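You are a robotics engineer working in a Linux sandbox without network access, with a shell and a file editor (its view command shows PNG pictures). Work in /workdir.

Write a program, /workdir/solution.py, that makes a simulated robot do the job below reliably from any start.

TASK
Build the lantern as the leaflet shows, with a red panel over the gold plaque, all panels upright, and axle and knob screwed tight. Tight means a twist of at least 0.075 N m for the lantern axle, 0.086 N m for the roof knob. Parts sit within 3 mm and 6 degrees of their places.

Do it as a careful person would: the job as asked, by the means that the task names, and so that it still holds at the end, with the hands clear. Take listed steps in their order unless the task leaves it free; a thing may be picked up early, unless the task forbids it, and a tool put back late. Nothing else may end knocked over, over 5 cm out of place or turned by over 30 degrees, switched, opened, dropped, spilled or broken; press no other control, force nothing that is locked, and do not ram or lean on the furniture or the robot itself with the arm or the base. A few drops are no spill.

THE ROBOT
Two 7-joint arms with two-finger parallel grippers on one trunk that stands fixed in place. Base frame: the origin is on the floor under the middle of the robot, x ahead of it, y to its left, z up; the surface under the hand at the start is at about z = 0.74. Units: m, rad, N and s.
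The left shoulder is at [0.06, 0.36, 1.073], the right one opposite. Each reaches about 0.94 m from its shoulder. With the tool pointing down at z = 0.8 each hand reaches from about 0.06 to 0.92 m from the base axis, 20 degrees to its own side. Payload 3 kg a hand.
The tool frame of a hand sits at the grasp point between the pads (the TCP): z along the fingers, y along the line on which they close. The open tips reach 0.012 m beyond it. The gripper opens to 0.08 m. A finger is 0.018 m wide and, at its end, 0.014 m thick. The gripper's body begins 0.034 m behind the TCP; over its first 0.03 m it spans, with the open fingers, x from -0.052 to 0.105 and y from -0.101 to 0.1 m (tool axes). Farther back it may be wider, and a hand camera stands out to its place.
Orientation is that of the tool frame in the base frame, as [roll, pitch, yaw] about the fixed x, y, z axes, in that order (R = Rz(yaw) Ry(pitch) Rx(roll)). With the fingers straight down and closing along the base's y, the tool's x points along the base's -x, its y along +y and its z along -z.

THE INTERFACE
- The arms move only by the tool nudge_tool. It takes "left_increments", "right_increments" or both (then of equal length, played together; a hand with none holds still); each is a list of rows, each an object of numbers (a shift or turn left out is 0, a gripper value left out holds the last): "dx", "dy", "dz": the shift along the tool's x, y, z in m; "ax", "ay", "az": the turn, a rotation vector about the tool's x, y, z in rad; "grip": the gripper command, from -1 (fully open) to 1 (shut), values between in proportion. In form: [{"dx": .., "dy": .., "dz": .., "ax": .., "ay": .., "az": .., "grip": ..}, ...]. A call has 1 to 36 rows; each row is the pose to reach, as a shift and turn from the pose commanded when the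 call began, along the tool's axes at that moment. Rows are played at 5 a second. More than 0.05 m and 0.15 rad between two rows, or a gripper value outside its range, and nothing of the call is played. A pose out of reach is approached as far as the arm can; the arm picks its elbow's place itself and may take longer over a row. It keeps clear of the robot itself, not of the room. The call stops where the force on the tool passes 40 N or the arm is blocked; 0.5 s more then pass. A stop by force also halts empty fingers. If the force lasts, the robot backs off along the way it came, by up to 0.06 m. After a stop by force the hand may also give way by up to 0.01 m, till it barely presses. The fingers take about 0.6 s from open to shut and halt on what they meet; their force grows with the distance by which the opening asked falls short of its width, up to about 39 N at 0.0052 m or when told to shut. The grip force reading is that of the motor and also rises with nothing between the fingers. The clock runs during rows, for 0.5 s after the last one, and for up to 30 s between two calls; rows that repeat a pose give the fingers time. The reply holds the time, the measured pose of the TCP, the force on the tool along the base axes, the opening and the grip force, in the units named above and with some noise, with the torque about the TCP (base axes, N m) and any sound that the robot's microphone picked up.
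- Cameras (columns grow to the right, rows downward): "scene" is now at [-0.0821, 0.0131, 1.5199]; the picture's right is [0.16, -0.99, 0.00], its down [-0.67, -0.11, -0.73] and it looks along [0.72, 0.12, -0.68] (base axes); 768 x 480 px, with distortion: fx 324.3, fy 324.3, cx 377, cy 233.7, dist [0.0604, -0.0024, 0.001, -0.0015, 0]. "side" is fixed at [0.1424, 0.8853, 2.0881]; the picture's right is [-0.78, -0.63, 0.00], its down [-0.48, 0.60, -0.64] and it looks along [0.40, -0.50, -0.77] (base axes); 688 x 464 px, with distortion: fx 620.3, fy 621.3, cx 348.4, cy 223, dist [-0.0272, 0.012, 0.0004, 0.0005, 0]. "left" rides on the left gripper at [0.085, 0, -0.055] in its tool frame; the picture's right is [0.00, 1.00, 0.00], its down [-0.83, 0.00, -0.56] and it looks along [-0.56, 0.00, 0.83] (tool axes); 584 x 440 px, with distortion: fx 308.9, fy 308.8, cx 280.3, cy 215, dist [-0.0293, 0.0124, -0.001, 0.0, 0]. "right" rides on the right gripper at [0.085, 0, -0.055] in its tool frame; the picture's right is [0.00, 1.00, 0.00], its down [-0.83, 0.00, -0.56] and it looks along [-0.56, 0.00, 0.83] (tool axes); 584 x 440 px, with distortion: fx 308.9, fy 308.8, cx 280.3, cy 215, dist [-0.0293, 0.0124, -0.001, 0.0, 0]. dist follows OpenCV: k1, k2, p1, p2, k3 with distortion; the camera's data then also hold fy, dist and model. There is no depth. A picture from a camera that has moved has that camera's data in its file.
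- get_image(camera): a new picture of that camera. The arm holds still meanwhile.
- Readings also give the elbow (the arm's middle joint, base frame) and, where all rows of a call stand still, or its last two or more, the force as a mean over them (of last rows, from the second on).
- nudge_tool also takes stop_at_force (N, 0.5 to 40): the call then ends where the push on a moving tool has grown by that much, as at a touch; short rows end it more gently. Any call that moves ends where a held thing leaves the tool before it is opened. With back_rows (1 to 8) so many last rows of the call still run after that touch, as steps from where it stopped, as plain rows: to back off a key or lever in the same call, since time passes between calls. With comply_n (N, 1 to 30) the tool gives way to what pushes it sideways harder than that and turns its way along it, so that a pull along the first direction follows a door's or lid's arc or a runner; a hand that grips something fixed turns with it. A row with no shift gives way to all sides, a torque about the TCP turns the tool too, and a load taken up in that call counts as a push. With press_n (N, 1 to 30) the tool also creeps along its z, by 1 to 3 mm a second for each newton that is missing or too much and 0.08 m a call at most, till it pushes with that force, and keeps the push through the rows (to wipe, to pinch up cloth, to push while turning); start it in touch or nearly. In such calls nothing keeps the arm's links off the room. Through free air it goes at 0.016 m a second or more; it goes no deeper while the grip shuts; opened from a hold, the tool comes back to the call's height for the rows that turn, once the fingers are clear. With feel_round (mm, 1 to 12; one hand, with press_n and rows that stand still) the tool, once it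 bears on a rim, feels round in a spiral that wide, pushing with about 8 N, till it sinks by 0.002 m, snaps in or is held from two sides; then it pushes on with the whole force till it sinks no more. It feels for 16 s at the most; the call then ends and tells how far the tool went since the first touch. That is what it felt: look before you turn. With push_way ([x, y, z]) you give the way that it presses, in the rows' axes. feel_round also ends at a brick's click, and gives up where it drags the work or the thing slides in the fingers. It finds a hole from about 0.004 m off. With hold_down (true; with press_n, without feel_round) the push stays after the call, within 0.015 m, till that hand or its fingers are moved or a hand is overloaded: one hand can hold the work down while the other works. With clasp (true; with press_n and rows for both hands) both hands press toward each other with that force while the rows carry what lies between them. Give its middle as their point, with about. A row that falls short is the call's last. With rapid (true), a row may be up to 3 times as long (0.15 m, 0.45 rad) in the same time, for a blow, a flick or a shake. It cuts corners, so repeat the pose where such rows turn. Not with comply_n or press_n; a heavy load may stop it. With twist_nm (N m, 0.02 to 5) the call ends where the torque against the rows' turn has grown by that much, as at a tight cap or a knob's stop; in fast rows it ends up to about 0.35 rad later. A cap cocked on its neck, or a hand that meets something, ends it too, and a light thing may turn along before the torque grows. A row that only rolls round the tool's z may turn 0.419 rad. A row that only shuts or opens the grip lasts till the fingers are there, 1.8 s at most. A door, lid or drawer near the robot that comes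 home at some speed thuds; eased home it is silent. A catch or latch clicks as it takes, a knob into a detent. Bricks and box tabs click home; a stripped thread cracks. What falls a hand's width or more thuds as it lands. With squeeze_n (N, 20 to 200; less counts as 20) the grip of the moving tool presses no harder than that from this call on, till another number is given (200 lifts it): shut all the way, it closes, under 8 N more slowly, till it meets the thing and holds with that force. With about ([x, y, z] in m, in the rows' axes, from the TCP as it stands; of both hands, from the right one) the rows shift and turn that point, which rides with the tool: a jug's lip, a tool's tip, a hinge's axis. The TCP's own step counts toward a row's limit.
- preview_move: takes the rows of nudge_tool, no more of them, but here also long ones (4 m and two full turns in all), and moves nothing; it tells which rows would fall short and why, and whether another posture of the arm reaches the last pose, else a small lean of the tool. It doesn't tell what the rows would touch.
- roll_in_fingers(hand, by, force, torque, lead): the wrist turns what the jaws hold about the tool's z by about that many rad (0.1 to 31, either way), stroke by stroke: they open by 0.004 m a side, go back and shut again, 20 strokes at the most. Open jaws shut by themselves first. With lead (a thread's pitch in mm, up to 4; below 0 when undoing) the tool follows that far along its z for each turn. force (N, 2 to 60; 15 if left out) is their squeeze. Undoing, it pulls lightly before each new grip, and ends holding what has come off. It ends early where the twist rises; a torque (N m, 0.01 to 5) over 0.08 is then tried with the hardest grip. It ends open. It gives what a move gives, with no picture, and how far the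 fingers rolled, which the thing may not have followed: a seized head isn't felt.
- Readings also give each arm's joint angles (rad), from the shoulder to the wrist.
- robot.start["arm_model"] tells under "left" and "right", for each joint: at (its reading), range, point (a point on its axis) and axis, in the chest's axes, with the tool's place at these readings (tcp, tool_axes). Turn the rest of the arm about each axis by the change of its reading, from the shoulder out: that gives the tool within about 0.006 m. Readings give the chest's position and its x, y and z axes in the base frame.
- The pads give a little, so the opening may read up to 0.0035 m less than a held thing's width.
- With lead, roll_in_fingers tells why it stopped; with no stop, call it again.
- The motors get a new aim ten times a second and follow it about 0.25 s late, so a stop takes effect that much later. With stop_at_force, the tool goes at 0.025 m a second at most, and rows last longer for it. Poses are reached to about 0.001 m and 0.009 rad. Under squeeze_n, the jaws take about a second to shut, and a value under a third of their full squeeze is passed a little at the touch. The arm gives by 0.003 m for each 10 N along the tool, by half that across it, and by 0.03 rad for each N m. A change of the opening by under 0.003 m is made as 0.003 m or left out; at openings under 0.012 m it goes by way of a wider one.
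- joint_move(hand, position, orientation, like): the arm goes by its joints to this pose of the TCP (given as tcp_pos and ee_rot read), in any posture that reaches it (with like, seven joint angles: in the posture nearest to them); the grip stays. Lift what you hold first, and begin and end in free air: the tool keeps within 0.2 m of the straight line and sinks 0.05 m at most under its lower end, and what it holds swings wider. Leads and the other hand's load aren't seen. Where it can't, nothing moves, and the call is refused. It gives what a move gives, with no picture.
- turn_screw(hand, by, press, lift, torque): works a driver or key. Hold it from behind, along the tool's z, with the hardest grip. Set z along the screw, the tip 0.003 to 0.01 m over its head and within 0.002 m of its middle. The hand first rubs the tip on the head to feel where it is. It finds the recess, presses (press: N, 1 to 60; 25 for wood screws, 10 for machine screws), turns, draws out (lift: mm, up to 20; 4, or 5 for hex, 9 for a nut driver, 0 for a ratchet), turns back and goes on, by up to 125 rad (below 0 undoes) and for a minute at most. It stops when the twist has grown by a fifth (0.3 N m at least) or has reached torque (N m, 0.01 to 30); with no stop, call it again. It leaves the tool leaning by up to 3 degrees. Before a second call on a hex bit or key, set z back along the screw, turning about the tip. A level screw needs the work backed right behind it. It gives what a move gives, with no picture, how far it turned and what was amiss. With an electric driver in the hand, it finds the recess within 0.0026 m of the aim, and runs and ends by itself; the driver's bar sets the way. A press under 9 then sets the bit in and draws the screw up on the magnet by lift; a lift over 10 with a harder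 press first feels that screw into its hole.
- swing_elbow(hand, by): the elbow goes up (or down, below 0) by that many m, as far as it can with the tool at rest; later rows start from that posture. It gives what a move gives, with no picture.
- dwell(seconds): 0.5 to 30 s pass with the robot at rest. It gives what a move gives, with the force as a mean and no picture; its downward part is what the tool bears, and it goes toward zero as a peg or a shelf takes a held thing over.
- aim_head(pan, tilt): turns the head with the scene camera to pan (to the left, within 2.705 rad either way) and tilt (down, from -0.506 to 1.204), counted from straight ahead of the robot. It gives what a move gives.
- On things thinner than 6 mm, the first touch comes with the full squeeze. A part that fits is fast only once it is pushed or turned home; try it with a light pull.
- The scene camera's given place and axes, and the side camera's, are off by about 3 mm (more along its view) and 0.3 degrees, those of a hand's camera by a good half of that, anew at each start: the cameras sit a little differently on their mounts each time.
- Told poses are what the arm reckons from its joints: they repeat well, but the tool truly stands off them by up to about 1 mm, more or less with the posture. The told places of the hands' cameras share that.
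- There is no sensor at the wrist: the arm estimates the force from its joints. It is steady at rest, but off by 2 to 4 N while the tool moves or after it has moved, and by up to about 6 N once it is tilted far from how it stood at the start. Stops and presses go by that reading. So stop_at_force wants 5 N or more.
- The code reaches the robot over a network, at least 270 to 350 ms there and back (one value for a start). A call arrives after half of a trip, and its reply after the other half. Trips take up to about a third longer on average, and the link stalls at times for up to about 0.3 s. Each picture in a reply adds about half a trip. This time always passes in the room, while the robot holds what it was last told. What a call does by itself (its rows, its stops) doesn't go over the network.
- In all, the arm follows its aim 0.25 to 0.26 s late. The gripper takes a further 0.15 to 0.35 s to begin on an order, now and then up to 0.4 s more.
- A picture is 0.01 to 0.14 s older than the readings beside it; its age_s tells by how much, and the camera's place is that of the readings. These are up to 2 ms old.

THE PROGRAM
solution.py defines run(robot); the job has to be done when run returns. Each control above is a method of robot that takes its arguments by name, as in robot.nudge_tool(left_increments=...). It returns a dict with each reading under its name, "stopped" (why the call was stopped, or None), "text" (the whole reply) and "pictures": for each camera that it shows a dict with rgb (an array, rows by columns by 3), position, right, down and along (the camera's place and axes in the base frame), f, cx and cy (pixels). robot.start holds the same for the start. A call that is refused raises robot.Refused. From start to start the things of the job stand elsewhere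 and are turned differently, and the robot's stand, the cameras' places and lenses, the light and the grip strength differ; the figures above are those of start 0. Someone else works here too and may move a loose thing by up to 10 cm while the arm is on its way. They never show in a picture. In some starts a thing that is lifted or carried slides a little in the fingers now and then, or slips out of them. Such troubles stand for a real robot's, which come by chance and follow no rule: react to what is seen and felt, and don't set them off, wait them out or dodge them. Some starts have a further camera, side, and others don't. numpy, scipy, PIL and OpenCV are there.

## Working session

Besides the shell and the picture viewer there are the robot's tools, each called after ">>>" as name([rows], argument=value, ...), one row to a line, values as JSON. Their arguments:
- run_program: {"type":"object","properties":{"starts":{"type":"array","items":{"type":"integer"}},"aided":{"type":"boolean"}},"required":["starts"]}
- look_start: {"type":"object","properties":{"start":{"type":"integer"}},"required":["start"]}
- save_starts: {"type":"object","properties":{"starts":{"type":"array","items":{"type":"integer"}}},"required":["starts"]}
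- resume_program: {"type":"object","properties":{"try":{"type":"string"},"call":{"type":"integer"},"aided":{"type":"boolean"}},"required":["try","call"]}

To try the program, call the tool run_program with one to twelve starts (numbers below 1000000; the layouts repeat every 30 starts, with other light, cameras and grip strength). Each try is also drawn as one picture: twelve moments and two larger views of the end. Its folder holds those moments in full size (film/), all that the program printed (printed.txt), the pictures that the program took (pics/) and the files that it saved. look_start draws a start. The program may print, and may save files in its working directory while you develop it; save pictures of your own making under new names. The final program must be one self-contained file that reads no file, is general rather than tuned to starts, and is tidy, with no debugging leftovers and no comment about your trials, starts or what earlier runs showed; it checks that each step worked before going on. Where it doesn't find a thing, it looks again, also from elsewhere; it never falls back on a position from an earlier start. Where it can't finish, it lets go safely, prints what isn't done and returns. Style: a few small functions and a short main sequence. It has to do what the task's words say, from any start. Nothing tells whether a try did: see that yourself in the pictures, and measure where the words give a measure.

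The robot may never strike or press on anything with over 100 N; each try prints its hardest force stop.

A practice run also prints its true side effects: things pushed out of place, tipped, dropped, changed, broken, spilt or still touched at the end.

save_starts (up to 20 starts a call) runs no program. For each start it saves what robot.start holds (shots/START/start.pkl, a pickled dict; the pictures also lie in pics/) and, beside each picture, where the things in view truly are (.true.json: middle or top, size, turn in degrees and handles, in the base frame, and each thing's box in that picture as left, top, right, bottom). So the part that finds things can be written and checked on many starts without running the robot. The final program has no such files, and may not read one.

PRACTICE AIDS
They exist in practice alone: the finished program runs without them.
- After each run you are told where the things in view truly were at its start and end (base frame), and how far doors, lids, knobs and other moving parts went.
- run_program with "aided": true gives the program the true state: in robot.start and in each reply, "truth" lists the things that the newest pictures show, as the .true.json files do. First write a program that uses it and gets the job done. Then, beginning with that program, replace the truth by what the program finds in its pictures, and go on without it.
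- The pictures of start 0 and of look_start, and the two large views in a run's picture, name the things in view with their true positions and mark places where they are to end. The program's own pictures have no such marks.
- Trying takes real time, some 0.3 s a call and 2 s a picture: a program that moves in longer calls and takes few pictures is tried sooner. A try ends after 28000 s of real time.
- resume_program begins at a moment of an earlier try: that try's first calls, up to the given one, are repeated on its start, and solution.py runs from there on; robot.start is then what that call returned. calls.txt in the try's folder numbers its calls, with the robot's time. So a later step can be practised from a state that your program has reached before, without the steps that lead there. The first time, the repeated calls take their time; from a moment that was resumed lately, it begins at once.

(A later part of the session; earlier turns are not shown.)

View /workdir/tmp/a.png

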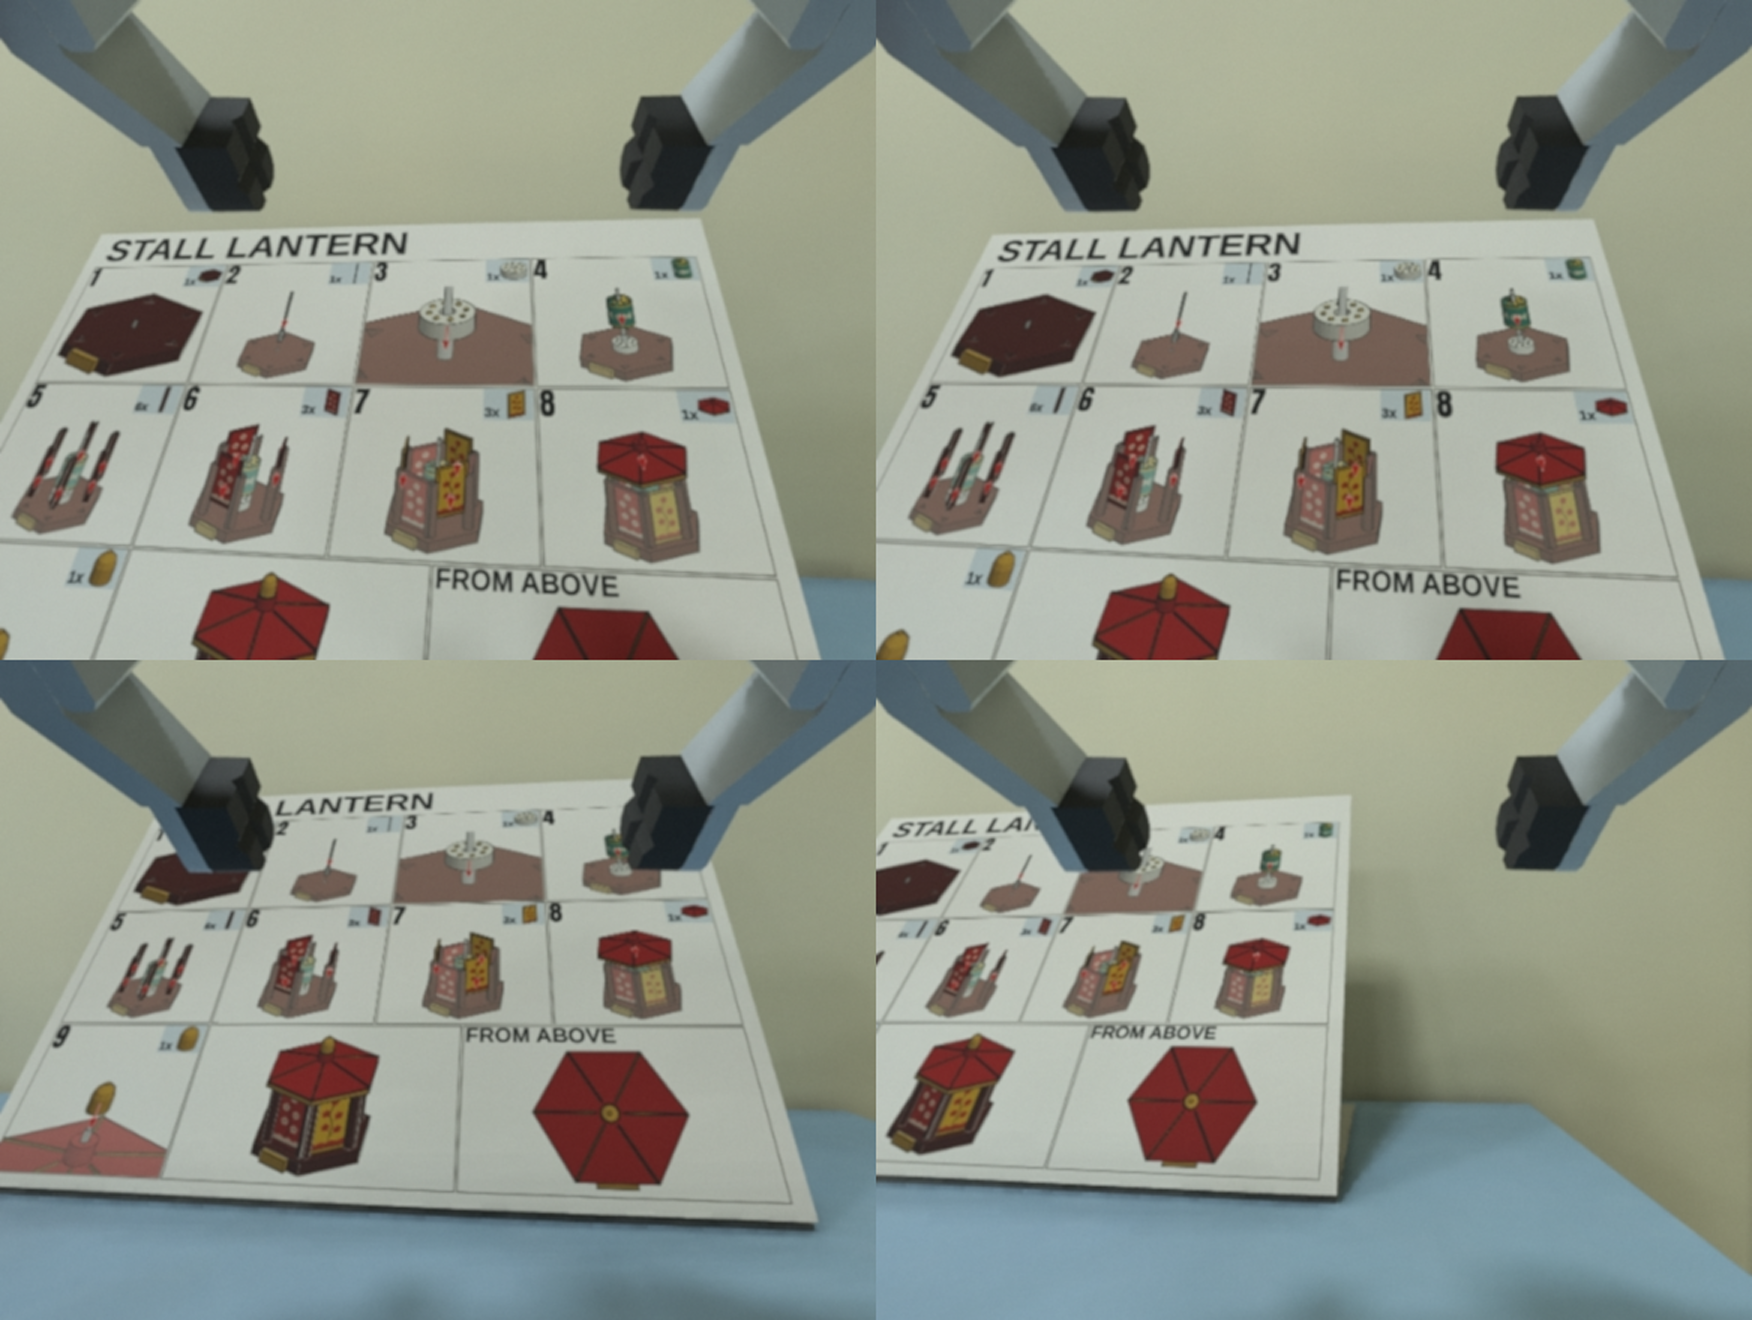

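```bash
cd /workdir && cat > explib.py <<'EOF'
import numpy as np, cv2, pickle, json
from scipy.spatial.transform import Rotation as Rot

def rz(a): return Rot.from_euler('z',a).as_matrix()
def ry(a): return Rot.from_euler('y',a).as_matrix()
def rx(a): return Rot.from_euler('x',a).as_matrix()
DOWN=np.diag([-1.,1.,-1.])
CAM=np.array([0.085,0,-0.055]); AL=np.array([-0.5625,0,0.8268])
np.set_printoptions(precision=4,suppress=True)
class Arm:
    def __init__(s,robot,name):
        s.r=robot; s.n=name; s.sync(robot.start)
    def sync(s,rep):
        s.p=np.array(rep[s.n+'_tcp_pos']); s.R=Rot.from_euler('xyz',rep[s.n+'_ee_rot']).as_matrix()
    def show(s,rep,tag=''):
        n=s.n
        print(tag,n,'t',rep['time'],'cmd',s.p,'at',rep[n+'_tcp_pos'],rep[n+'_ee_rot'],'F',rep[n+'_ft_force'],'T',rep[n+'_torque'],'open',rep[n+'_opening'],rep[n+'_finger_force'],'stop',rep['stopped'])
        for l in rep['text'].split('\n'):
            if not l.startswith(('left_','right_','time','chest','head')) and 'joints allow' not in l: print('    |',l)
    def go(s,p,R=None,step=0.04,astep=0.13,grip=None,hold=0,**kw):
        R=s.R if R is None else R
        d=s.R.T@(np.array(p)-s.p); w=Rot.from_matrix(s.R.T@R).as_rotvec()
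        n=int(max(np.linalg.norm(d)/step,np.linalg.norm(w)/astep))+1
        if n>36-hold:
            s.go((s.p+p)/2,s.R@Rot.from_rotvec(w/2).as_matrix(),step,astep,grip,**kw)
            return s.go(p,R,step,astep,grip,hold,**kw)
        rows=[dict(zip(('dx','dy','dz','ax','ay','az'),map(float,np.r_[d,w]*(i+1)/n))) for i in range(n)]
        rows+=[dict(rows[-1]) for _ in range(hold)]
        if grip is not None:
            for r in rows: r['grip']=grip
        rep=s.r.nudge_tool(**{s.n+'_increments':rows},**kw)
        s.p=np.array(p,float); s.R=R
        s.show(rep)
        if rep['stopped'] or 'out of reach' in rep['text'] or 'press_n' in kw: s.sync(rep)
        s.rep=rep
        return rep
    def by(s,d,**kw): return s.go(s.p+np.array(d),s.R,**kw)
    def grip(s,w,**kw):
        rep=s.r.nudge_tool(**{s.n+'_increments':[{'grip':float(np.clip(1-w/0.04,-1,1))}]},**kw); s.show(rep,'grip'); s.rep=rep; return rep
    def pic(s): return s.r.get_image(camera=s.n)
    def view(s,target,dist,yaw,pitch=0):
        R=rz(yaw)@ry(-pitch)@DOWN
        p=np.array(target)-R@AL*dist-R@CAM
        s.go(p,R,hold=1)
        return s.pic()
EOF
cat > vw.py <<'EOF'
import sys,cv2,glob,numpy as np
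# usage: vw.py run cams first n cols scale
run=sorted(glob.glob(f'runs/{sys.argv[1]}*'))[0]
fs=[f for f in sorted(glob.glob(run+'/pics/*.png'),key=lambda f:int(f.split('/')[-1].split('_')[0])) if any(c in f.split('/')[-1] for c in sys.argv[2].split(',')) and '/000_' not in f]
a,n,cols,sc=int(sys.argv[3]),int(sys.argv[4]),int(sys.argv[5]),float(sys.argv[6])
print(len(fs)); fs=fs[a:][:n]; print([f.split('/')[-1] for f in fs])
ims=[]
for f in fs:
    im=cv2.imread(f)
    if 'left' in f or 'right' in f: im=im[::-1,::-1]
    im=cv2.resize(im,(int(584*sc),int(440*sc)),interpolation=cv2.INTER_CUBIC)
    cv2.putText(im,f.split('/')[-1][:-4],(5,20),0,0.6,(0,0,255),2); ims.append(im)
while len(ims)%cols: ims.append(ims[0]*0)
cv2.imwrite('tmp/a.png',np.vstack([np.hstack(ims[i:i+cols]) for i in range(0,len(ims),cols)]))
EOF
python3 - <<'EOF'
import pickle,numpy as np,json,cv2
d=pickle.load(open('/workdir/shots/4/start.pkl','rb'))
def ray(p,u,v):
    K=np.array([[p['f'],0,p['cx']],[0,p['fy'],p['cy']],[0,0,1]])
    x,y=cv2.undistortPoints(np.array([[[u,v]]],float),K,p['dist'])[0,0]
    r=p['along']+p['right']*x+p['down']*y; return p['position'],r/np.linalg.norm(r)
def onz(p,u,v,z):
    o,r=ray(p,u,v); return o+r*(z-o[2])/r[2]
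P=d['pictures']
print(onz(P['scene'],795-580+100,531-320+60,0.752))
print(onz(P['scene'],800-580+100,506-320+60,0.76))
for t in json.load(open('/workdir/shots/4/pics/000_scene.true.json'))['things']: print(t)
EOF
```

```text
[0.49968378 0.18897423 0.752     ]
[0.57629715 0.1874088  0.76      ]
{'name': 'lantern base', 'centre': [0.632, 0.022, 0.759], 'size': [0.22, 0.199, 0.038], 'yaw': 0.0, 'tilt': 0, 'foot_top_z': [0.74, 0.778], 'box': [347, 206, 423, 270]}
{'name': 'ring lamp', 'centre': [0.775, -0.132, 0.75], 'size': [0.054, 0.051, 0.02], 'yaw': -168.0, 'tilt': 0, 'foot_top_z': [0.74, 0.76], 'box': [430, 196, 448, 213]}
{'name': 'carp drum', 'centre': [0.731, -0.318, 0.775], 'size': [0.057, 0.054, 0.07], 'yaw': 178.0, 'tilt': 0, 'foot_top_z': [0.74, 0.81], 'box': [495, 193, 521, 226]}
{'name': 'grooved post', 'centre': [0.562, 0.405, 0.817], 'size': [0.024, 0.024, 0.139], 'yaw': 0.0, 'tilt': 0, 'foot_top_z': [0.748, 0.887], 'box': [220, 210, 243, 251]}
{'name': 'grooved post', 'centre': [0.562, 0.33, 0.817], 'size': [0.024, 0.024, 0.139], 'yaw': 0.0, 'tilt': 0, 'foot_top_z': [0.748, 0.887], 'box': [251, 212, 272, 252]}
{'name': 'grooved post', 'centre': [0.562, 0.255, 0.817], 'size': [0.024, 0.024, 0.139], 'yaw': 0.0, 'tilt': 0, 'foot_top_z': [0.748, 0.887], 'box': [283, 213, 301, 253]}
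{'name': 'grooved post', 'centre': [0.628, 0.405, 0.817], 'size': [0.024, 0.024, 0.139], 'yaw': 0.0, 'tilt': 0, 'foot_top_z': [0.748, 0.887], 'box': [229, 192, 251, 233]}
{'name': 'grooved post', 'centre': [0.628, 0.33, 0.817], 'size': [0.024, 0.024, 0.139], 'yaw': 0.0, 'tilt': 0, 'foot_top_z': [0.748, 0.887], 'box': [260, 194, 278, 234]}
{'name': 'grooved post', 'centre': [0.628, 0.255, 0.817], 'size': [0.024, 0.024, 0.139], 'yaw': 0.0, 'tilt': 0, 'foot_top_z': [0.748, 0.887], 'box': [288, 195, 305, 235]}
{'name': 'red silk panel', 'centre': [0.499, -0.233, 0.809], 'size': [0.075, 0.005, 0.123], 'yaw': -87.0, 'tilt': 2, 'foot_top_z': [0.748, 0.871], 'box': [472, 246, 515, 279]}
{'name': 'yellow silk panel', 'centre': [0.504, -0.343, 0.809], 'size': [0.075, 0.005, 0.123], 'yaw': -87.0, 'tilt': 2, 'foot_top_z': [0.748, 0.871], 'box': [517, 246, 565, 280]}
{'name': 'red silk panel', 'centre': [0.55, -0.23, 0.809], 'size': [0.075, 0.005, 0.123], 'yaw': -87.0, 'tilt': 2, 'foot_top_z': [0.748, 0.871], 'box': [469, 230, 509, 262]}
{'name': 'yellow silk panel', 'centre': [0.556, -0.34, 0.809], 'size': [0.075, 0.005, 0.123], 'yaw': -87.0, 'tilt': 2, 'foot_top_z': [0.748, 0.871], 'box': [512, 230, 557, 262]}
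{'name': 'red silk panel', 'centre': [0.602, -0.228, 0.809], 'size': [0.075, 0.005, 0.123], 'yaw': -87.0, 'tilt': 2, 'foot_top_z': [0.748, 0.871], 'box': [465, 214, 504, 247]}
{'name': 'yellow silk panel', 'centre': [0.603, -0.338, 0.809], 'size': [0.075, 0.005, 0.123], 'yaw': -87.0, 'tilt': 2, 'foot_top_z': [0.748, 0.871], 'box': [508, 217, 552, 247]}
{'name': 'lantern roof', 'centre': [0.809, 0.328, 0.767], 'size': [0.224, 0.194, 0.055], 'yaw': 24.0, 'tilt': 0, 'foot_top_z': [0.74, 0.795], 'handles': [[0.809, 0.328, 0.786]], 'box': [254, 170, 324, 215]}
```

```bash
cd /workdir && cat > e.py <<'EOF'
def run(robot):
    L=Arm(robot,'left'); R=Arm(robot,'right')
    R.go([0.5,-0.35,1.05],DOWN)
    # post tops
    L.go([0.5,0.33,1.05],DOWN)
    L.view([0.562,0.255,0.887],0.13,0,-0.6)
    L.view([0.562,0.33,0.887],0.13,0,-0.3)
    L.view([0.595,0.19,0.9],0.14,0,-0.3)
    L.go([0.42,0.19,1.0],DOWN)
    L.view([0.595,0.19,0.86],0.2,0,0.6)
    L.view([0.595,0.19,0.78],0.2,0,0.3)
    L.view([0.5,0.189,0.752],0.13,0,0.0)
    L.view([0.5,0.189,0.752],0.13,-1.0,0.0)
    L.go([0.5,0.1,1.0],DOWN)
    L.view([0.632,0.022,0.762],0.2,-0.5,-0.5)
    L.view([0.632,0.022,0.762],0.14,-0.5,0.3)
    L.view([0.55,0.022,0.762],0.13,-0.5,-0.4)
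    L.go([0.6,0.2,1.05],DOWN)
    L.view([0.809,0.328,0.78],0.2,0,0)
    L.go([0.5,0.4,1.05],DOWN)
    R.view([0.499,-0.29,0.87],0.16,0,-0.3)
    R.go([0.35,-0.29,1.0],DOWN)
    R.view([0.499,-0.29,0.81],0.2,0,0.5)
    R.go([0.35,-0.29,1.05],DOWN)
    R.go([0.7,-0.2,1.05],DOWN)
    R.view([0.775,-0.132,0.75],0.14,0,0)
    R.go([0.7,-0.2,1.05],DOWN)
    R.view([0.731,-0.318,0.80],0.16,0,-0.1)
    R.view([0.55,-0.29,0.80],0.25,1.57,0)
EOF
cat explib.py e.py > solution.py
```

```text
(no output)
```

>>> run_program(starts=[4])

```text
start 4: the program ran to its end; ended at 74 s after 42 calls; force stops 0; side effects: none; picture: runs/005_start4/film.png
truly, at the start (base frame, m): lantern base middle [0.632, 0.022, 0.759], turned 0.0 degrees; ring lamp middle [0.775, -0.132, 0.75], turned -168.0 degrees; carp drum middle [0.731, -0.318, 0.775], turned 178.0 degrees; grooved post middle [0.562, 0.405, 0.817], turned 0.0 degrees; grooved post middle [0.562, 0.33, 0.817], turned 0.0 degrees; grooved post middle [0.562, 0.255, 0.817], turned 0.0 degrees; grooved post middle [0.628, 0.405, 0.817], turned 0.0 degrees; grooved post middle [0.628, 0.33, 0.817], turned 0.0 degrees; grooved post middle [0.628, 0.255, 0.817], turned 0.0 degrees; red silk panel middle [0.499, -0.233, 0.809], turned -87.0 degrees; yellow silk panel middle [0.504, -0.343, 0.809], turned -87.0 degrees; red silk panel middle [0.55, -0.23, 0.809], turned -87.0 degrees; yellow silk panel middle [0.556, -0.34, 0.809], turned -87.0 degrees; red silk panel middle [0.602, -0.228, 0.809], turned -87.0 degrees; yellow silk panel middle [0.603, -0.338, 0.809], turned -87.0 degrees; lantern roof middle [0.809, 0.328, 0.767], turned 24.0 degrees
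truly, at the end (base frame, m): lantern base middle [0.632, 0.022, 0.759], turned 0.0 degrees; ring lamp middle [0.775, -0.132, 0.75], turned -168.0 degrees; carp drum middle [0.731, -0.318, 0.775], turned 178.0 degrees; grooved post middle [0.57, 0.377, 0.817], turned 4.0 degrees; grooved post middle [0.575, 0.302, 0.817], turned 4.0 degrees; grooved post middle [0.601, 0.218, 0.818], turned 8.0 degrees; grooved post middle [0.635, 0.382, 0.817], turned 4.0 degrees; grooved post middle [0.641, 0.307, 0.817], turned 4.0 degrees; grooved post middle [0.647, 0.232, 0.817], turned 4.0 degrees; red silk panel middle [0.499, -0.233, 0.809], turned -87.0 degrees; yellow silk panel middle [0.504, -0.343, 0.809], turned -87.0 degrees; red silk panel middle [0.55, -0.23, 0.809], turned -87.0 degrees; yellow silk panel middle [0.556, -0.34, 0.809], turned -87.0 degrees; red silk panel middle [0.602, -0.228, 0.809], turned -87.0 degrees; yellow silk panel middle [0.603, -0.338, 0.809], turned -87.0 degrees; lantern roof middle [0.809, 0.328, 0.767], turned 24.0 degrees
left t 26.8 cmd [0.5 0.1 1. ] at [0.5, 0.1007, 0.9997] [3.14, 0.002, -3.138] F [0.0, 0.7, 0.1] T [-0.14, 0.04, -0.07] open 0.0801 0.1 stop None
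 left t 29.3 cmd [0.6573 0.0082 0.872 ] at [0.6571, 0.0079, 0.872] [-3.142, -0.502, 2.642] F [-0.2, 2.2, -0.4] T [-0.16, 0.01, 0.2] open 0.0801 0.0 stop None
 left t 32.4 cmd [0.6215 0.0277 0.8219] at [0.622, 0.0278, 0.8214] [-3.141, 0.3, 2.646] F [0.2, 1.1, 1.7] T [-0.21, 0.06, 0.02] open 0.0801 0.1 stop None
 left t 35.1 cmd [0.5775 0.007  0.8057] at [0.5778, 0.007, 0.8052] [-3.14, -0.4, 2.643] F [-0.5, 0.5, 1.9] T [-0.01, 0.06, 0.17] open 0.0801 0.0 stop None
 left t 38.1 cmd [0.6  0.2  1.05] at [0.6, 0.2001, 1.0498] [3.142, 0.002, -3.138] F [-0.1, 0.7, -2.0] T [-0.2, -0.13, 0.03] open 0.0801 0.0 stop None
 left t 40.5 cmd [0.7815 0.328  0.8904] at [0.7808, 0.3281, 0.89] [3.14, 0.0, -3.138] F [1.6, 0.7, 0.9] T [-0.26, 0.24, 0.14] open 0.0801 0.0 stop None
 left t 43.9 cmd [0.5  0.4  1.05] at [0.5003, 0.3994, 1.0503] [3.138, 0.005, -3.138] F [1.7, 0.0, -1.1] T [-0.09, 0.14, 0.19] open 0.0801 0.1 stop None
 right t 45.7 cmd [ 0.5171 -0.29    0.9453] at [0.5167, -0.2897, 0.9446] [-3.14, -0.3, -3.141] F [-0.1, -0.3, 0.3] T [-0.15, 0.25, -0.01] open 0.0801 0.0 stop None
 right t 48.9 cmd [ 0.35 -0.29  1.  ] at [0.3504, -0.289, 0.9997] [3.142, -0.003, 3.138] F [-0.5, 0.0, 0.5] T [0.02, 0.06, -0.03] open 0.0801 0.1 stop None
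 right t 52.2 cmd [ 0.422  -0.29    0.8937] at [0.4221, -0.2893, 0.8935] [3.142, 0.503, 3.14] F [-0.2, 0.7, -0.3] T [-0.21, -0.07, -0.01] open 0.0801 0.1 stop None
 right t 55.8 cmd [ 0.35 -0.29  1.05] at [0.3499, -0.2899, 1.0504] [-3.142, 0.002, 3.14] F [0.3, -0.7, 0.5] T [-0.13, 0.23, -0.11] open 0.0801 0.1 stop None
 right t 59.4 cmd [ 0.7  -0.2   1.05] at [0.6992, -0.2012, 1.0502] [-3.142, 0.002, 3.14] F [-0.2, 0.1, 0.0] T [-0.07, 0.03, 0.12] open 0.0801 0.1 stop None
 right t 62.6 cmd [ 0.7812 -0.132   0.8108] at [0.7811, -0.1325, 0.8108] [-3.142, 0.002, 3.14] F [0.5, 0.4, 0.4] T [-0.17, 0.05, 0.02] open 0.0801 0.0 stop None
 right t 66.2 cmd [ 0.7  -0.2   1.05] at [0.7, -0.1987, 1.0505] [-3.142, 0.002, 3.14] F [0.5, -0.5, -0.5] T [-0.08, 0.08, 0.01] open 0.0801 0.0 stop None
 right t 68.4 cmd [ 0.7337 -0.318   0.8774] at [0.7333, -0.3176, 0.8776] [3.14, -0.1, 3.138] F [-0.6, -0.3, 0.0] T [-0.05, -0.02, 0.18] open 0.0801 0.1 stop None
 right t 73.3 cmd [ 0.55   -0.3456  0.9517] at [0.5499, -0.3457, 0.952] [3.138, 0.0, -1.574] F [0.1, -0.2, 0.0] T [-0.17, 0.07, -0.03] open 0.0801 0.1 stop None
```

```bash
cd /workdir && python3 vw.py 005 left,right 0 6 3 1.1 && cp tmp/a.png tmp/b.png && python3 vw.py 005 left,right 6 10 4 0.85; head -12 runs/005*/printed.txt
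```

```text
16
['005_left.png', '007_left.png', '009_left.png', '013_left.png', '016_left.png', '018_left.png']
16
['021_left.png', '025_left.png', '027_left.png', '030_left.png', '034_left.png', '038_right.png', '042_right.png', '047_right.png', '051_right.png', '054_right.png']
 right t 1.9 cmd [ 0.5  -0.35  1.05] at [0.4998, -0.3506, 1.0499] [3.138, 0.0, 3.141] F [-1.3, 0.6, 0.3] T [-0.31, -0.11, 0.05] open 0.0801 0.0 stop None
 left t 3.2 cmd [0.5  0.33 1.05] at [0.5002, 0.3305, 1.0501] [-3.141, -0.002, 3.14] F [0.5, 1.4, 0.1] T [-0.18, 0.01, 0.11] open 0.0801 0.0 stop None
 left t 5.3 cmd [0.6014 0.255  0.9236] at [0.6014, 0.2545, 0.923] [-3.141, -0.602, 3.142] F [-1.2, -0.1, 0.4] T [-0.05, -0.02, 0.23] open 0.0801 0.0 stop None
 left t 7.5 cmd [0.5889 0.33   0.9336] at [0.5886, 0.3305, 0.9337] [3.14, -0.298, 3.142] F [0.7, -1.2, 0.8] T [-0.02, 0.03, 0.09] open 0.0801 0.1 stop None
 left t 10.0 cmd [0.6189 0.19   0.9562] at [0.6187, 0.1896, 0.9562] [3.14, -0.298, 3.142] F [0.4, 1.1, 2.5] T [-0.23, -0.02, 0.17] open 0.0801 0.0 stop None
 left t 13.3 cmd [0.42 0.19 1.  ] at [0.4207, 0.1893, 0.9998] [3.14, -0.002, 3.138] F [0.8, 0.3, 0.2] T [-0.05, 0.33, 0.01] open 0.0801 0.1 stop None
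 left t 16.4 cmd [0.51   0.19   0.9356] at [0.5099, 0.1901, 0.9355] [-3.138, 0.599, -3.138] F [2.7, 1.8, 0.8] T [-0.45, 0.34, -0.17] open 0.0801 0.1 stop None
 left t 18.6 cmd [0.5361 0.19   0.8773] at [0.5365, 0.1903, 0.8773] [3.14, 0.302, 3.14] F [0.9, 2.8, 0.9] T [-0.45, 0.13, -0.15] open 0.0801 0.0 stop None
 left t 20.8 cmd [0.5119 0.189  0.8045] at [0.5119, 0.189, 0.8042] [-3.14, -0.002, 3.14] F [0.9, 0.6, 0.9] T [-0.11, 0.16, -0.04] open 0.0801 0.1 stop None
 left t 23.9 cmd [0.5064 0.179  0.8045] at [0.5055, 0.1795, 0.8049] [-3.14, 0.0, 2.143] F [0.5, 1.4, 1.9] T [-0.18, 0.08, 0.11] open 0.0801 0.1 stop None
 left t 26.8 cmd [0.5 0.1 1. ] at [0.5, 0.1007, 0.9997] [3.14, 0.002, -3.138] F [0.0, 0.7, 0.1] T [-0.14, 0.04, -0.07] open 0.0801 0.1 stop None
 left t 29.3 cmd [0.6573 0.0082 0.872 ] at [0.6571, 0.0079, 0.872] [-3.142, -0.502, 2.642] F [-0.2, 2.2, -0.4] T [-0.16, 0.01, 0.2] open 0.0801 0.0 stop None
```

View /workdir/tmp/b.png

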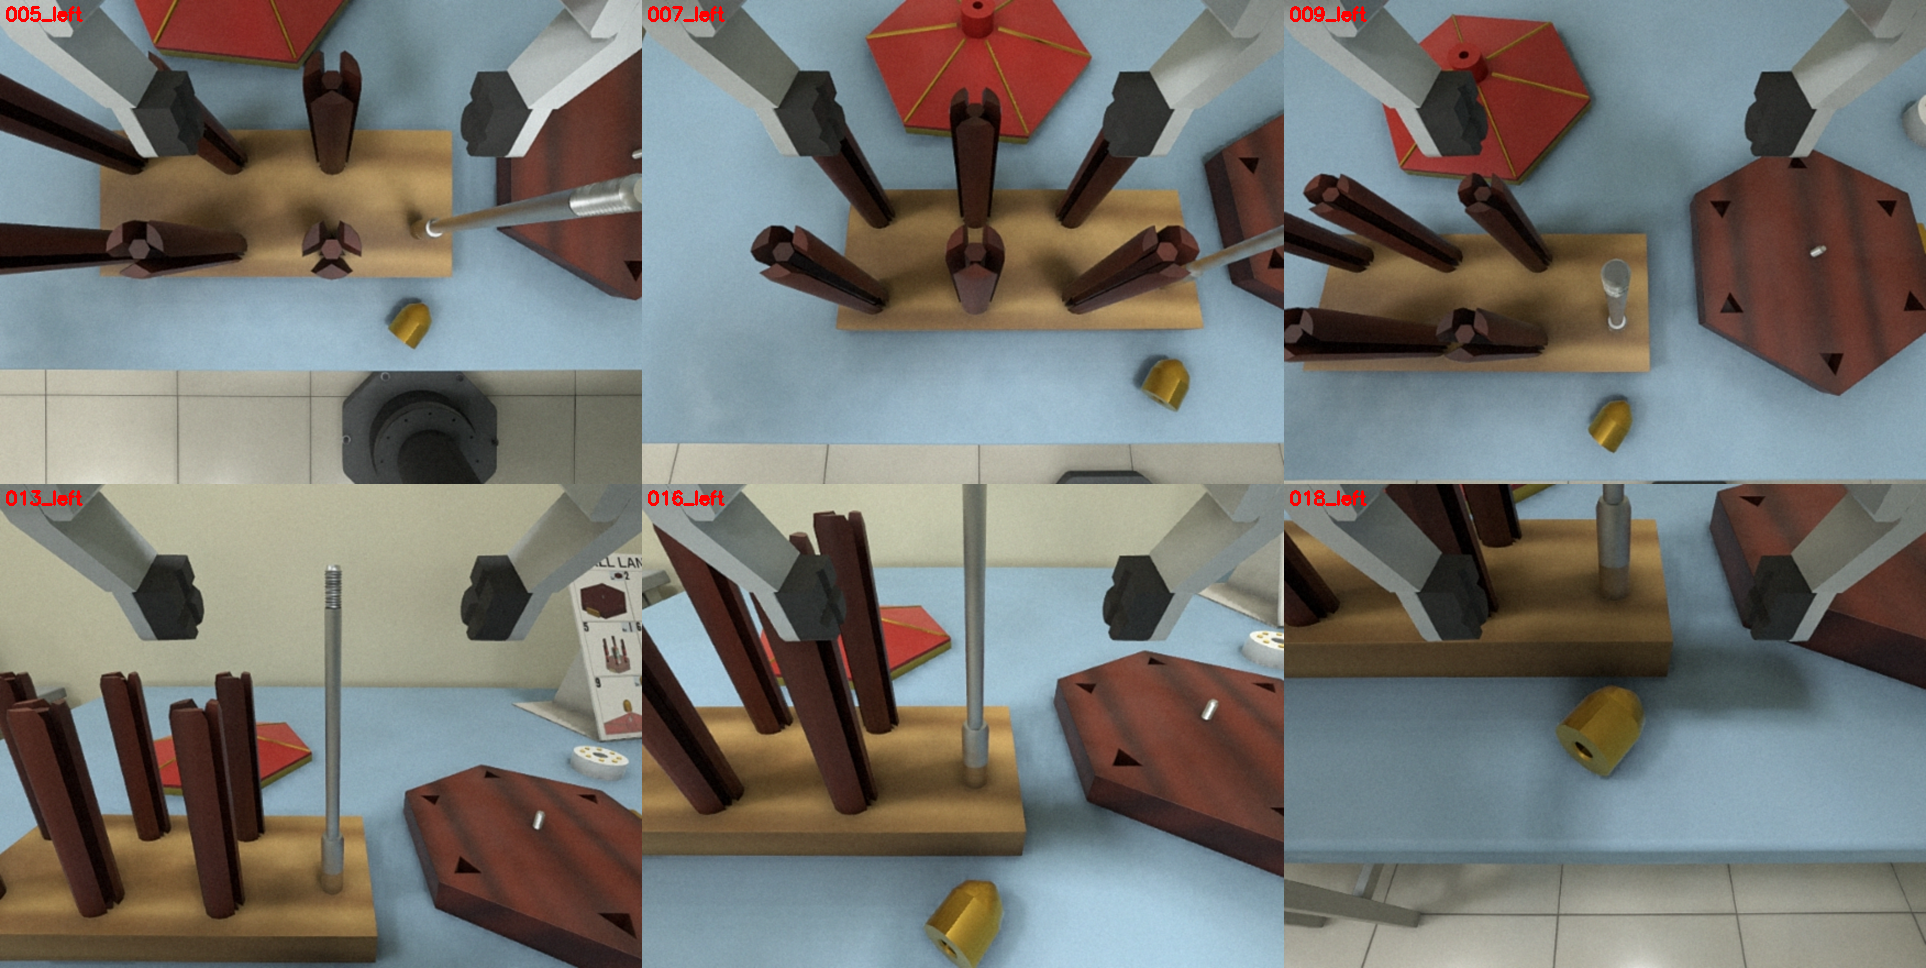

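View /workdir/tmp/a.png

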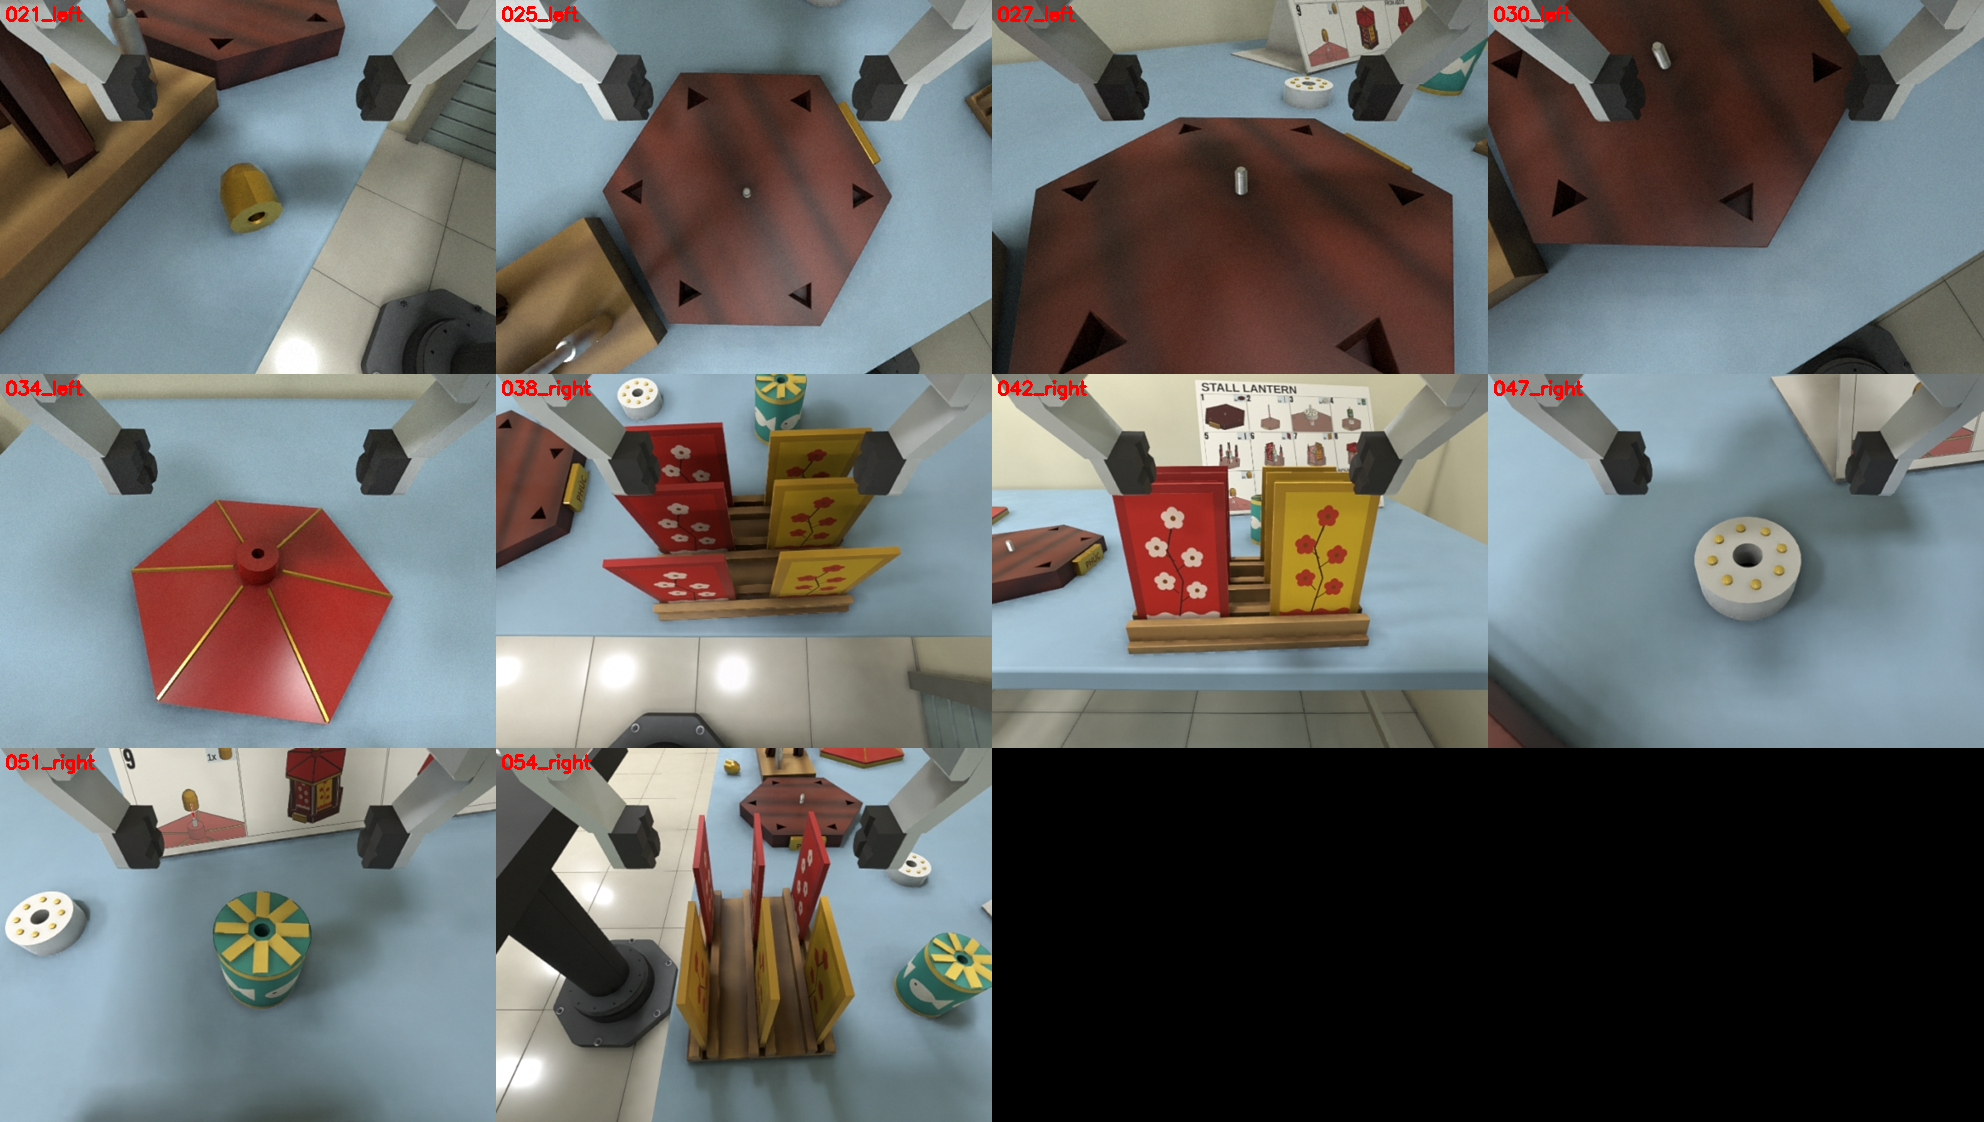

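```bash
cd /workdir && cat > e.py <<'EOF'
def lookat(a,cam,target,up=(0,0,1)):
    # camera at cam looking at target, tool's -x side up
    al=np.array(target,float)-cam; al/=np.linalg.norm(al)
    dn=np.array(up,float)-al*(al@up); dn/=np.linalg.norm(dn)
    ri=np.cross(dn,al)
    C=np.array([[0,1,0],[-0.8268,0,-0.5625],AL]).T
    R=Rot.from_matrix(np.c_[ri,dn,al]@C.T).as_matrix()
    a.go(np.array(cam)-R@CAM,R,hold=1); return a.pic()
def run(robot):
    L=Arm(robot,'left'); R=Arm(robot,'right')
    R.go([0.5,-0.35,1.1],DOWN)
    L.go([0.5,0.33,1.1],DOWN)
    L.go([0.562,0.33,0.95],rz(-np.pi/2)@DOWN)
    L.go([0.562,0.33,0.875],step=0.02)
    L.pic()
    L.grip(0,squeeze_n=20)
    L.pic()
    L.by([0,0,0.05],step=0.01)
    L.by([0,0,0.15])
    L.pic()
    L.go([0.55,0.1,1.1],DOWN)
    L.pic()
    lookat(R,np.array([0.55,-0.25,1.13]),[0.55,0.1,1.13])
    L.go([0.55,0.1,1.1],rz(-np.pi/2)@DOWN); R.pic()
    L.go([0.55,0.1,1.1],rz(-np.pi/4)@DOWN); R.pic()
    L.go([0.55,0.1,1.1],rz(np.pi/2)@DOWN); R.pic()
    L.go([0.55,0.1,1.25],rz(np.pi/2)@DOWN)
    lookat(R,np.array([0.55,-0.04,1.08]),[0.55,0.1,1.125])
    L.go([0.55,0.1,1.25],rz(np.pi/4)@DOWN); R.pic()
    L.go([0.55,0.1,1.25],rz(0)@DOWN); R.pic()
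    L.go([0.55,0.1,1.25],rx(-0.7)@rz(0)@DOWN); R.pic()
EOF
cat explib.py e.py > solution.py
```

```text
(no output)
```

>>> run_program(starts=[4])

```text
start 4: the program ran to its end; ended at 51 s after 29 calls; force stops 0; side effects: lantern post2 is still touched; picture: runs/006_start4/film.png
truly, at the start (base frame, m): lantern base middle [0.632, 0.022, 0.759], turned 0.0 degrees; ring lamp middle [0.775, -0.132, 0.75], turned -168.0 degrees; carp drum middle [0.731, -0.318, 0.775], turned 178.0 degrees; grooved post middle [0.562, 0.405, 0.817], turned 0.0 degrees; grooved post middle [0.562, 0.33, 0.817], turned 0.0 degrees; grooved post middle [0.562, 0.255, 0.817], turned 0.0 degrees; grooved post middle [0.628, 0.405, 0.817], turned 0.0 degrees; grooved post middle [0.628, 0.33, 0.817], turned 0.0 degrees; grooved post middle [0.628, 0.255, 0.817], turned 0.0 degrees; red silk panel middle [0.499, -0.233, 0.809], turned -87.0 degrees; yellow silk panel middle [0.504, -0.343, 0.809], turned -87.0 degrees; red silk panel middle [0.55, -0.23, 0.809], turned -87.0 degrees; yellow silk panel middle [0.556, -0.34, 0.809], turned -87.0 degrees; red silk panel middle [0.602, -0.228, 0.809], turned -87.0 degrees; yellow silk panel middle [0.603, -0.338, 0.809], turned -87.0 degrees; lantern roof middle [0.809, 0.328, 0.767], turned 24.0 degrees
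truly, at the end (base frame, m): lantern base middle [0.632, 0.022, 0.759], turned 0.0 degrees; ring lamp middle [0.775, -0.132, 0.75], turned -168.0 degrees; carp drum middle [0.731, -0.318, 0.775], turned 178.0 degrees; grooved post middle [0.562, 0.405, 0.817], turned 0.0 degrees; grooved post middle [0.551, 0.063, 1.206], turned 90.0 degrees; grooved post middle [0.562, 0.255, 0.817], turned 0.0 degrees; grooved post middle [0.628, 0.405, 0.817], turned 0.0 degrees; grooved post middle [0.628, 0.33, 0.817], turned 0.0 degrees; grooved post middle [0.628, 0.255, 0.817], turned 0.0 degrees; red silk panel middle [0.499, -0.233, 0.809], turned -87.0 degrees; yellow silk panel middle [0.504, -0.343, 0.809], turned -87.0 degrees; red silk panel middle [0.55, -0.23, 0.809], turned -87.0 degrees; yellow silk panel middle [0.556, -0.34, 0.809], turned -87.0 degrees; red silk panel middle [0.602, -0.228, 0.809], turned -87.0 degrees; yellow silk panel middle [0.603, -0.338, 0.809], turned -87.0 degrees; lantern roof middle [0.809, 0.328, 0.767], turned 24.0 degrees
open 0.0801 0.1 stop None
 left t 4.0 cmd [0.5  0.33 1.1 ] at [0.4999, 0.3301, 1.1001] [-3.141, -0.002, 3.14] F [1.2, 0.9, -0.3] T [-0.17, 0.06, 0.07] open 0.0801 0.0 stop None
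 left t 7.4 cmd [0.562 0.33  0.95 ] at [0.5622, 0.3301, 0.9496] [-3.14, -0.005, 1.566] F [0.3, 0.0, 1.1] T [-0.15, 0.02, 0.1] open 0.0801 0.2 stop None
 left t 9.0 cmd [0.562 0.33  0.875] at [0.5622, 0.3301, 0.8751] [-3.14, -0.004, 1.569] F [-1.0, 2.5, 0.7] T [-0.24, -0.12, 0.23] open 0.0801 0.1 stop None
grip left t 13.0 cmd [0.562 0.33  0.875] at [0.5623, 0.3303, 0.8749] [-3.14, -0.005, 1.569] F [-0.7, 2.6, 0.3] T [-0.26, -0.08, 0.22] open 0.0234 19.6 stop None
 left t 15.5 cmd [0.562 0.33  0.925] at [0.5614, 0.3303, 0.9251] [-3.14, -0.005, 1.569] F [1.2, 1.2, 0.6] T [-0.31, 0.17, 0.01] open 0.0234 19.5 stop None
 left t 17.2 cmd [0.562 0.33  1.075] at [0.5621, 0.33, 1.0753] [-3.14, -0.005, 1.569] F [1.1, 1.3, -0.5] T [-0.22, 0.06, 0.09] open 0.0234 19.4 stop None
 left t 21.1 cmd [0.55 0.1  1.1 ] at [0.5503, 0.1003, 1.1003] [3.142, 0.0, 3.136] F [-0.3, 1.5, 0.6] T [-0.28, 0.02, 0.02] open 0.0234 18.9 stop None
 right t 26.2 cmd [ 0.55   -0.1567  1.1693] at [0.5497, -0.1566, 1.1688] [-3.138, 0.971, -1.571] F [1.1, -0.2, 0.0] T [-0.14, 0.07, 0.16] open 0.0801 0.0 stop None
 left t 30.2 cmd [0.55 0.1  1.1 ] at [0.5504, 0.0995, 1.0996] [-3.14, -0.002, 1.571] F [0.4, 1.2, 0.2] T [-0.29, -0.07, 0.13] open 0.0234 19.0 stop None
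 left t 32.9 cmd [0.55 0.1  1.1 ] at [0.5504, 0.0995, 1.1] [-3.14, -0.001, 2.354] F [-0.7, 1.1, -0.9] T [-0.22, -0.11, 0.16] open 0.0234 19.5 stop None
 left t 38.0 cmd [0.55 0.1  1.1 ] at [0.5504, 0.0997, 1.0998] [-3.142, 0.004, -1.574] F [0.2, 0.5, 1.1] T [-0.16, -0.05, 0.1] open 0.0234 19.3 stop None
 left t 40.2 cmd [0.55 0.1  1.25] at [0.5498, 0.1002, 1.2501] [-3.142, 0.003, -1.567] F [1.2, 1.6, -0.2] T [-0.21, 0.25, 0.11] open 0.0234 19.3 stop None
 right t 42.2 cmd [0.55   0.0368 1.146 ] at [0.5499, 0.0364, 1.1457] [3.134, 1.283, -1.576] F [-0.3, -1.0, 0.1] T [-0.26, -0.16, -0.01] open 0.0801 0.1 stop None
 left t 44.9 cmd [0.55 0.1  1.25] at [0.5504, 0.0997, 1.2497] [-3.141, 0.0, -2.353] F [-0.4, 1.2, -1.3] T [-0.24, 0.04, 0.14] open 0.0234 19.6 stop None
 left t 47.7 cmd [0.55 0.1  1.25] at [0.5503, 0.0996, 1.2494] [-3.14, 0.0, 3.142] F [-0.1, 2.1, -0.9] T [-0.31, 0.01, 0.08] open 0.0234 19.5 stop None
 left t 50.2 cmd [0.55 0.1  1.25] at [0.5506, 0.1005, 1.2497] [-2.442, 0.002, -3.14] F [0.8, -0.7, -0.2] T [-0.16, 0.12, 0.09] open 0.0234 19.6 stop None
```

```bash
cd /workdir; python3 vw.py 006 left,right 0 12 4 0.85; head -12 runs/006*/printed.txt
```

```text
12
['006_left.png', '009_left.png', '012_left.png', '015_left.png', '018_right.png', '020_right.png', '023_right.png', '026_right.png', '029_right.png', '032_right.png', '034_right.png', '037_right.png']
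 right t 2.7 cmd [ 0.5  -0.35  1.1 ] at [0.4998, -0.3496, 1.1004] [-3.142, 0.0, 3.14] F [-1.6, 0.4, 0.1] T [-0.27, -0.1, 0.03] open 0.0801 0.1 stop None
 left t 4.0 cmd [0.5  0.33 1.1 ] at [0.4999, 0.3301, 1.1001] [-3.141, -0.002, 3.14] F [1.2, 0.9, -0.3] T [-0.17, 0.06, 0.07] open 0.0801 0.0 stop None
 left t 7.4 cmd [0.562 0.33  0.95 ] at [0.5622, 0.3301, 0.9496] [-3.14, -0.005, 1.566] F [0.3, 0.0, 1.1] T [-0.15, 0.02, 0.1] open 0.0801 0.2 stop None
 left t 9.0 cmd [0.562 0.33  0.875] at [0.5622, 0.3301, 0.8751] [-3.14, -0.004, 1.569] F [-1.0, 2.5, 0.7] T [-0.24, -0.12, 0.23] open 0.0801 0.1 stop None
grip left t 13.0 cmd [0.562 0.33  0.875] at [0.5623, 0.3303, 0.8749] [-3.14, -0.005, 1.569] F [-0.7, 2.6, 0.3] T [-0.26, -0.08, 0.22] open 0.0234 19.6 stop None
 left t 15.5 cmd [0.562 0.33  0.925] at [0.5614, 0.3303, 0.9251] [-3.14, -0.005, 1.569] F [1.2, 1.2, 0.6] T [-0.31, 0.17, 0.01] open 0.0234 19.5 stop None
 left t 17.2 cmd [0.562 0.33  1.075] at [0.5621, 0.33, 1.0753] [-3.14, -0.005, 1.569] F [1.1, 1.3, -0.5] T [-0.22, 0.06, 0.09] open 0.0234 19.4 stop None
 left t 21.1 cmd [0.55 0.1  1.1 ] at [0.5503, 0.1003, 1.1003] [3.142, 0.0, 3.136] F [-0.3, 1.5, 0.6] T [-0.28, 0.02, 0.02] open 0.0234 18.9 stop None
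 right t 26.2 cmd [ 0.55   -0.1567  1.1693] at [0.5497, -0.1566, 1.1688] [-3.138, 0.971, -1.571] F [1.1, -0.2, 0.0] T [-0.14, 0.07, 0.16] open 0.0801 0.0 stop None
 left t 30.2 cmd [0.55 0.1  1.1 ] at [0.5504, 0.0995, 1.0996] [-3.14, -0.002, 1.571] F [0.4, 1.2, 0.2] T [-0.29, -0.07, 0.13] open 0.0234 19.0 stop None
 left t 32.9 cmd [0.55 0.1  1.1 ] at [0.5504, 0.0995, 1.1] [-3.14, -0.001, 2.354] F [-0.7, 1.1, -0.9] T [-0.22, -0.11, 0.16] open 0.0234 19.5 stop None
 left t 38.0 cmd [0.55 0.1  1.1 ] at [0.5504, 0.0997, 1.0998] [-3.142, 0.004, -1.574] F [0.2, 0.5, 1.1] T [-0.16, -0.05, 0.1] open 0.0234 19.3 stop None
```

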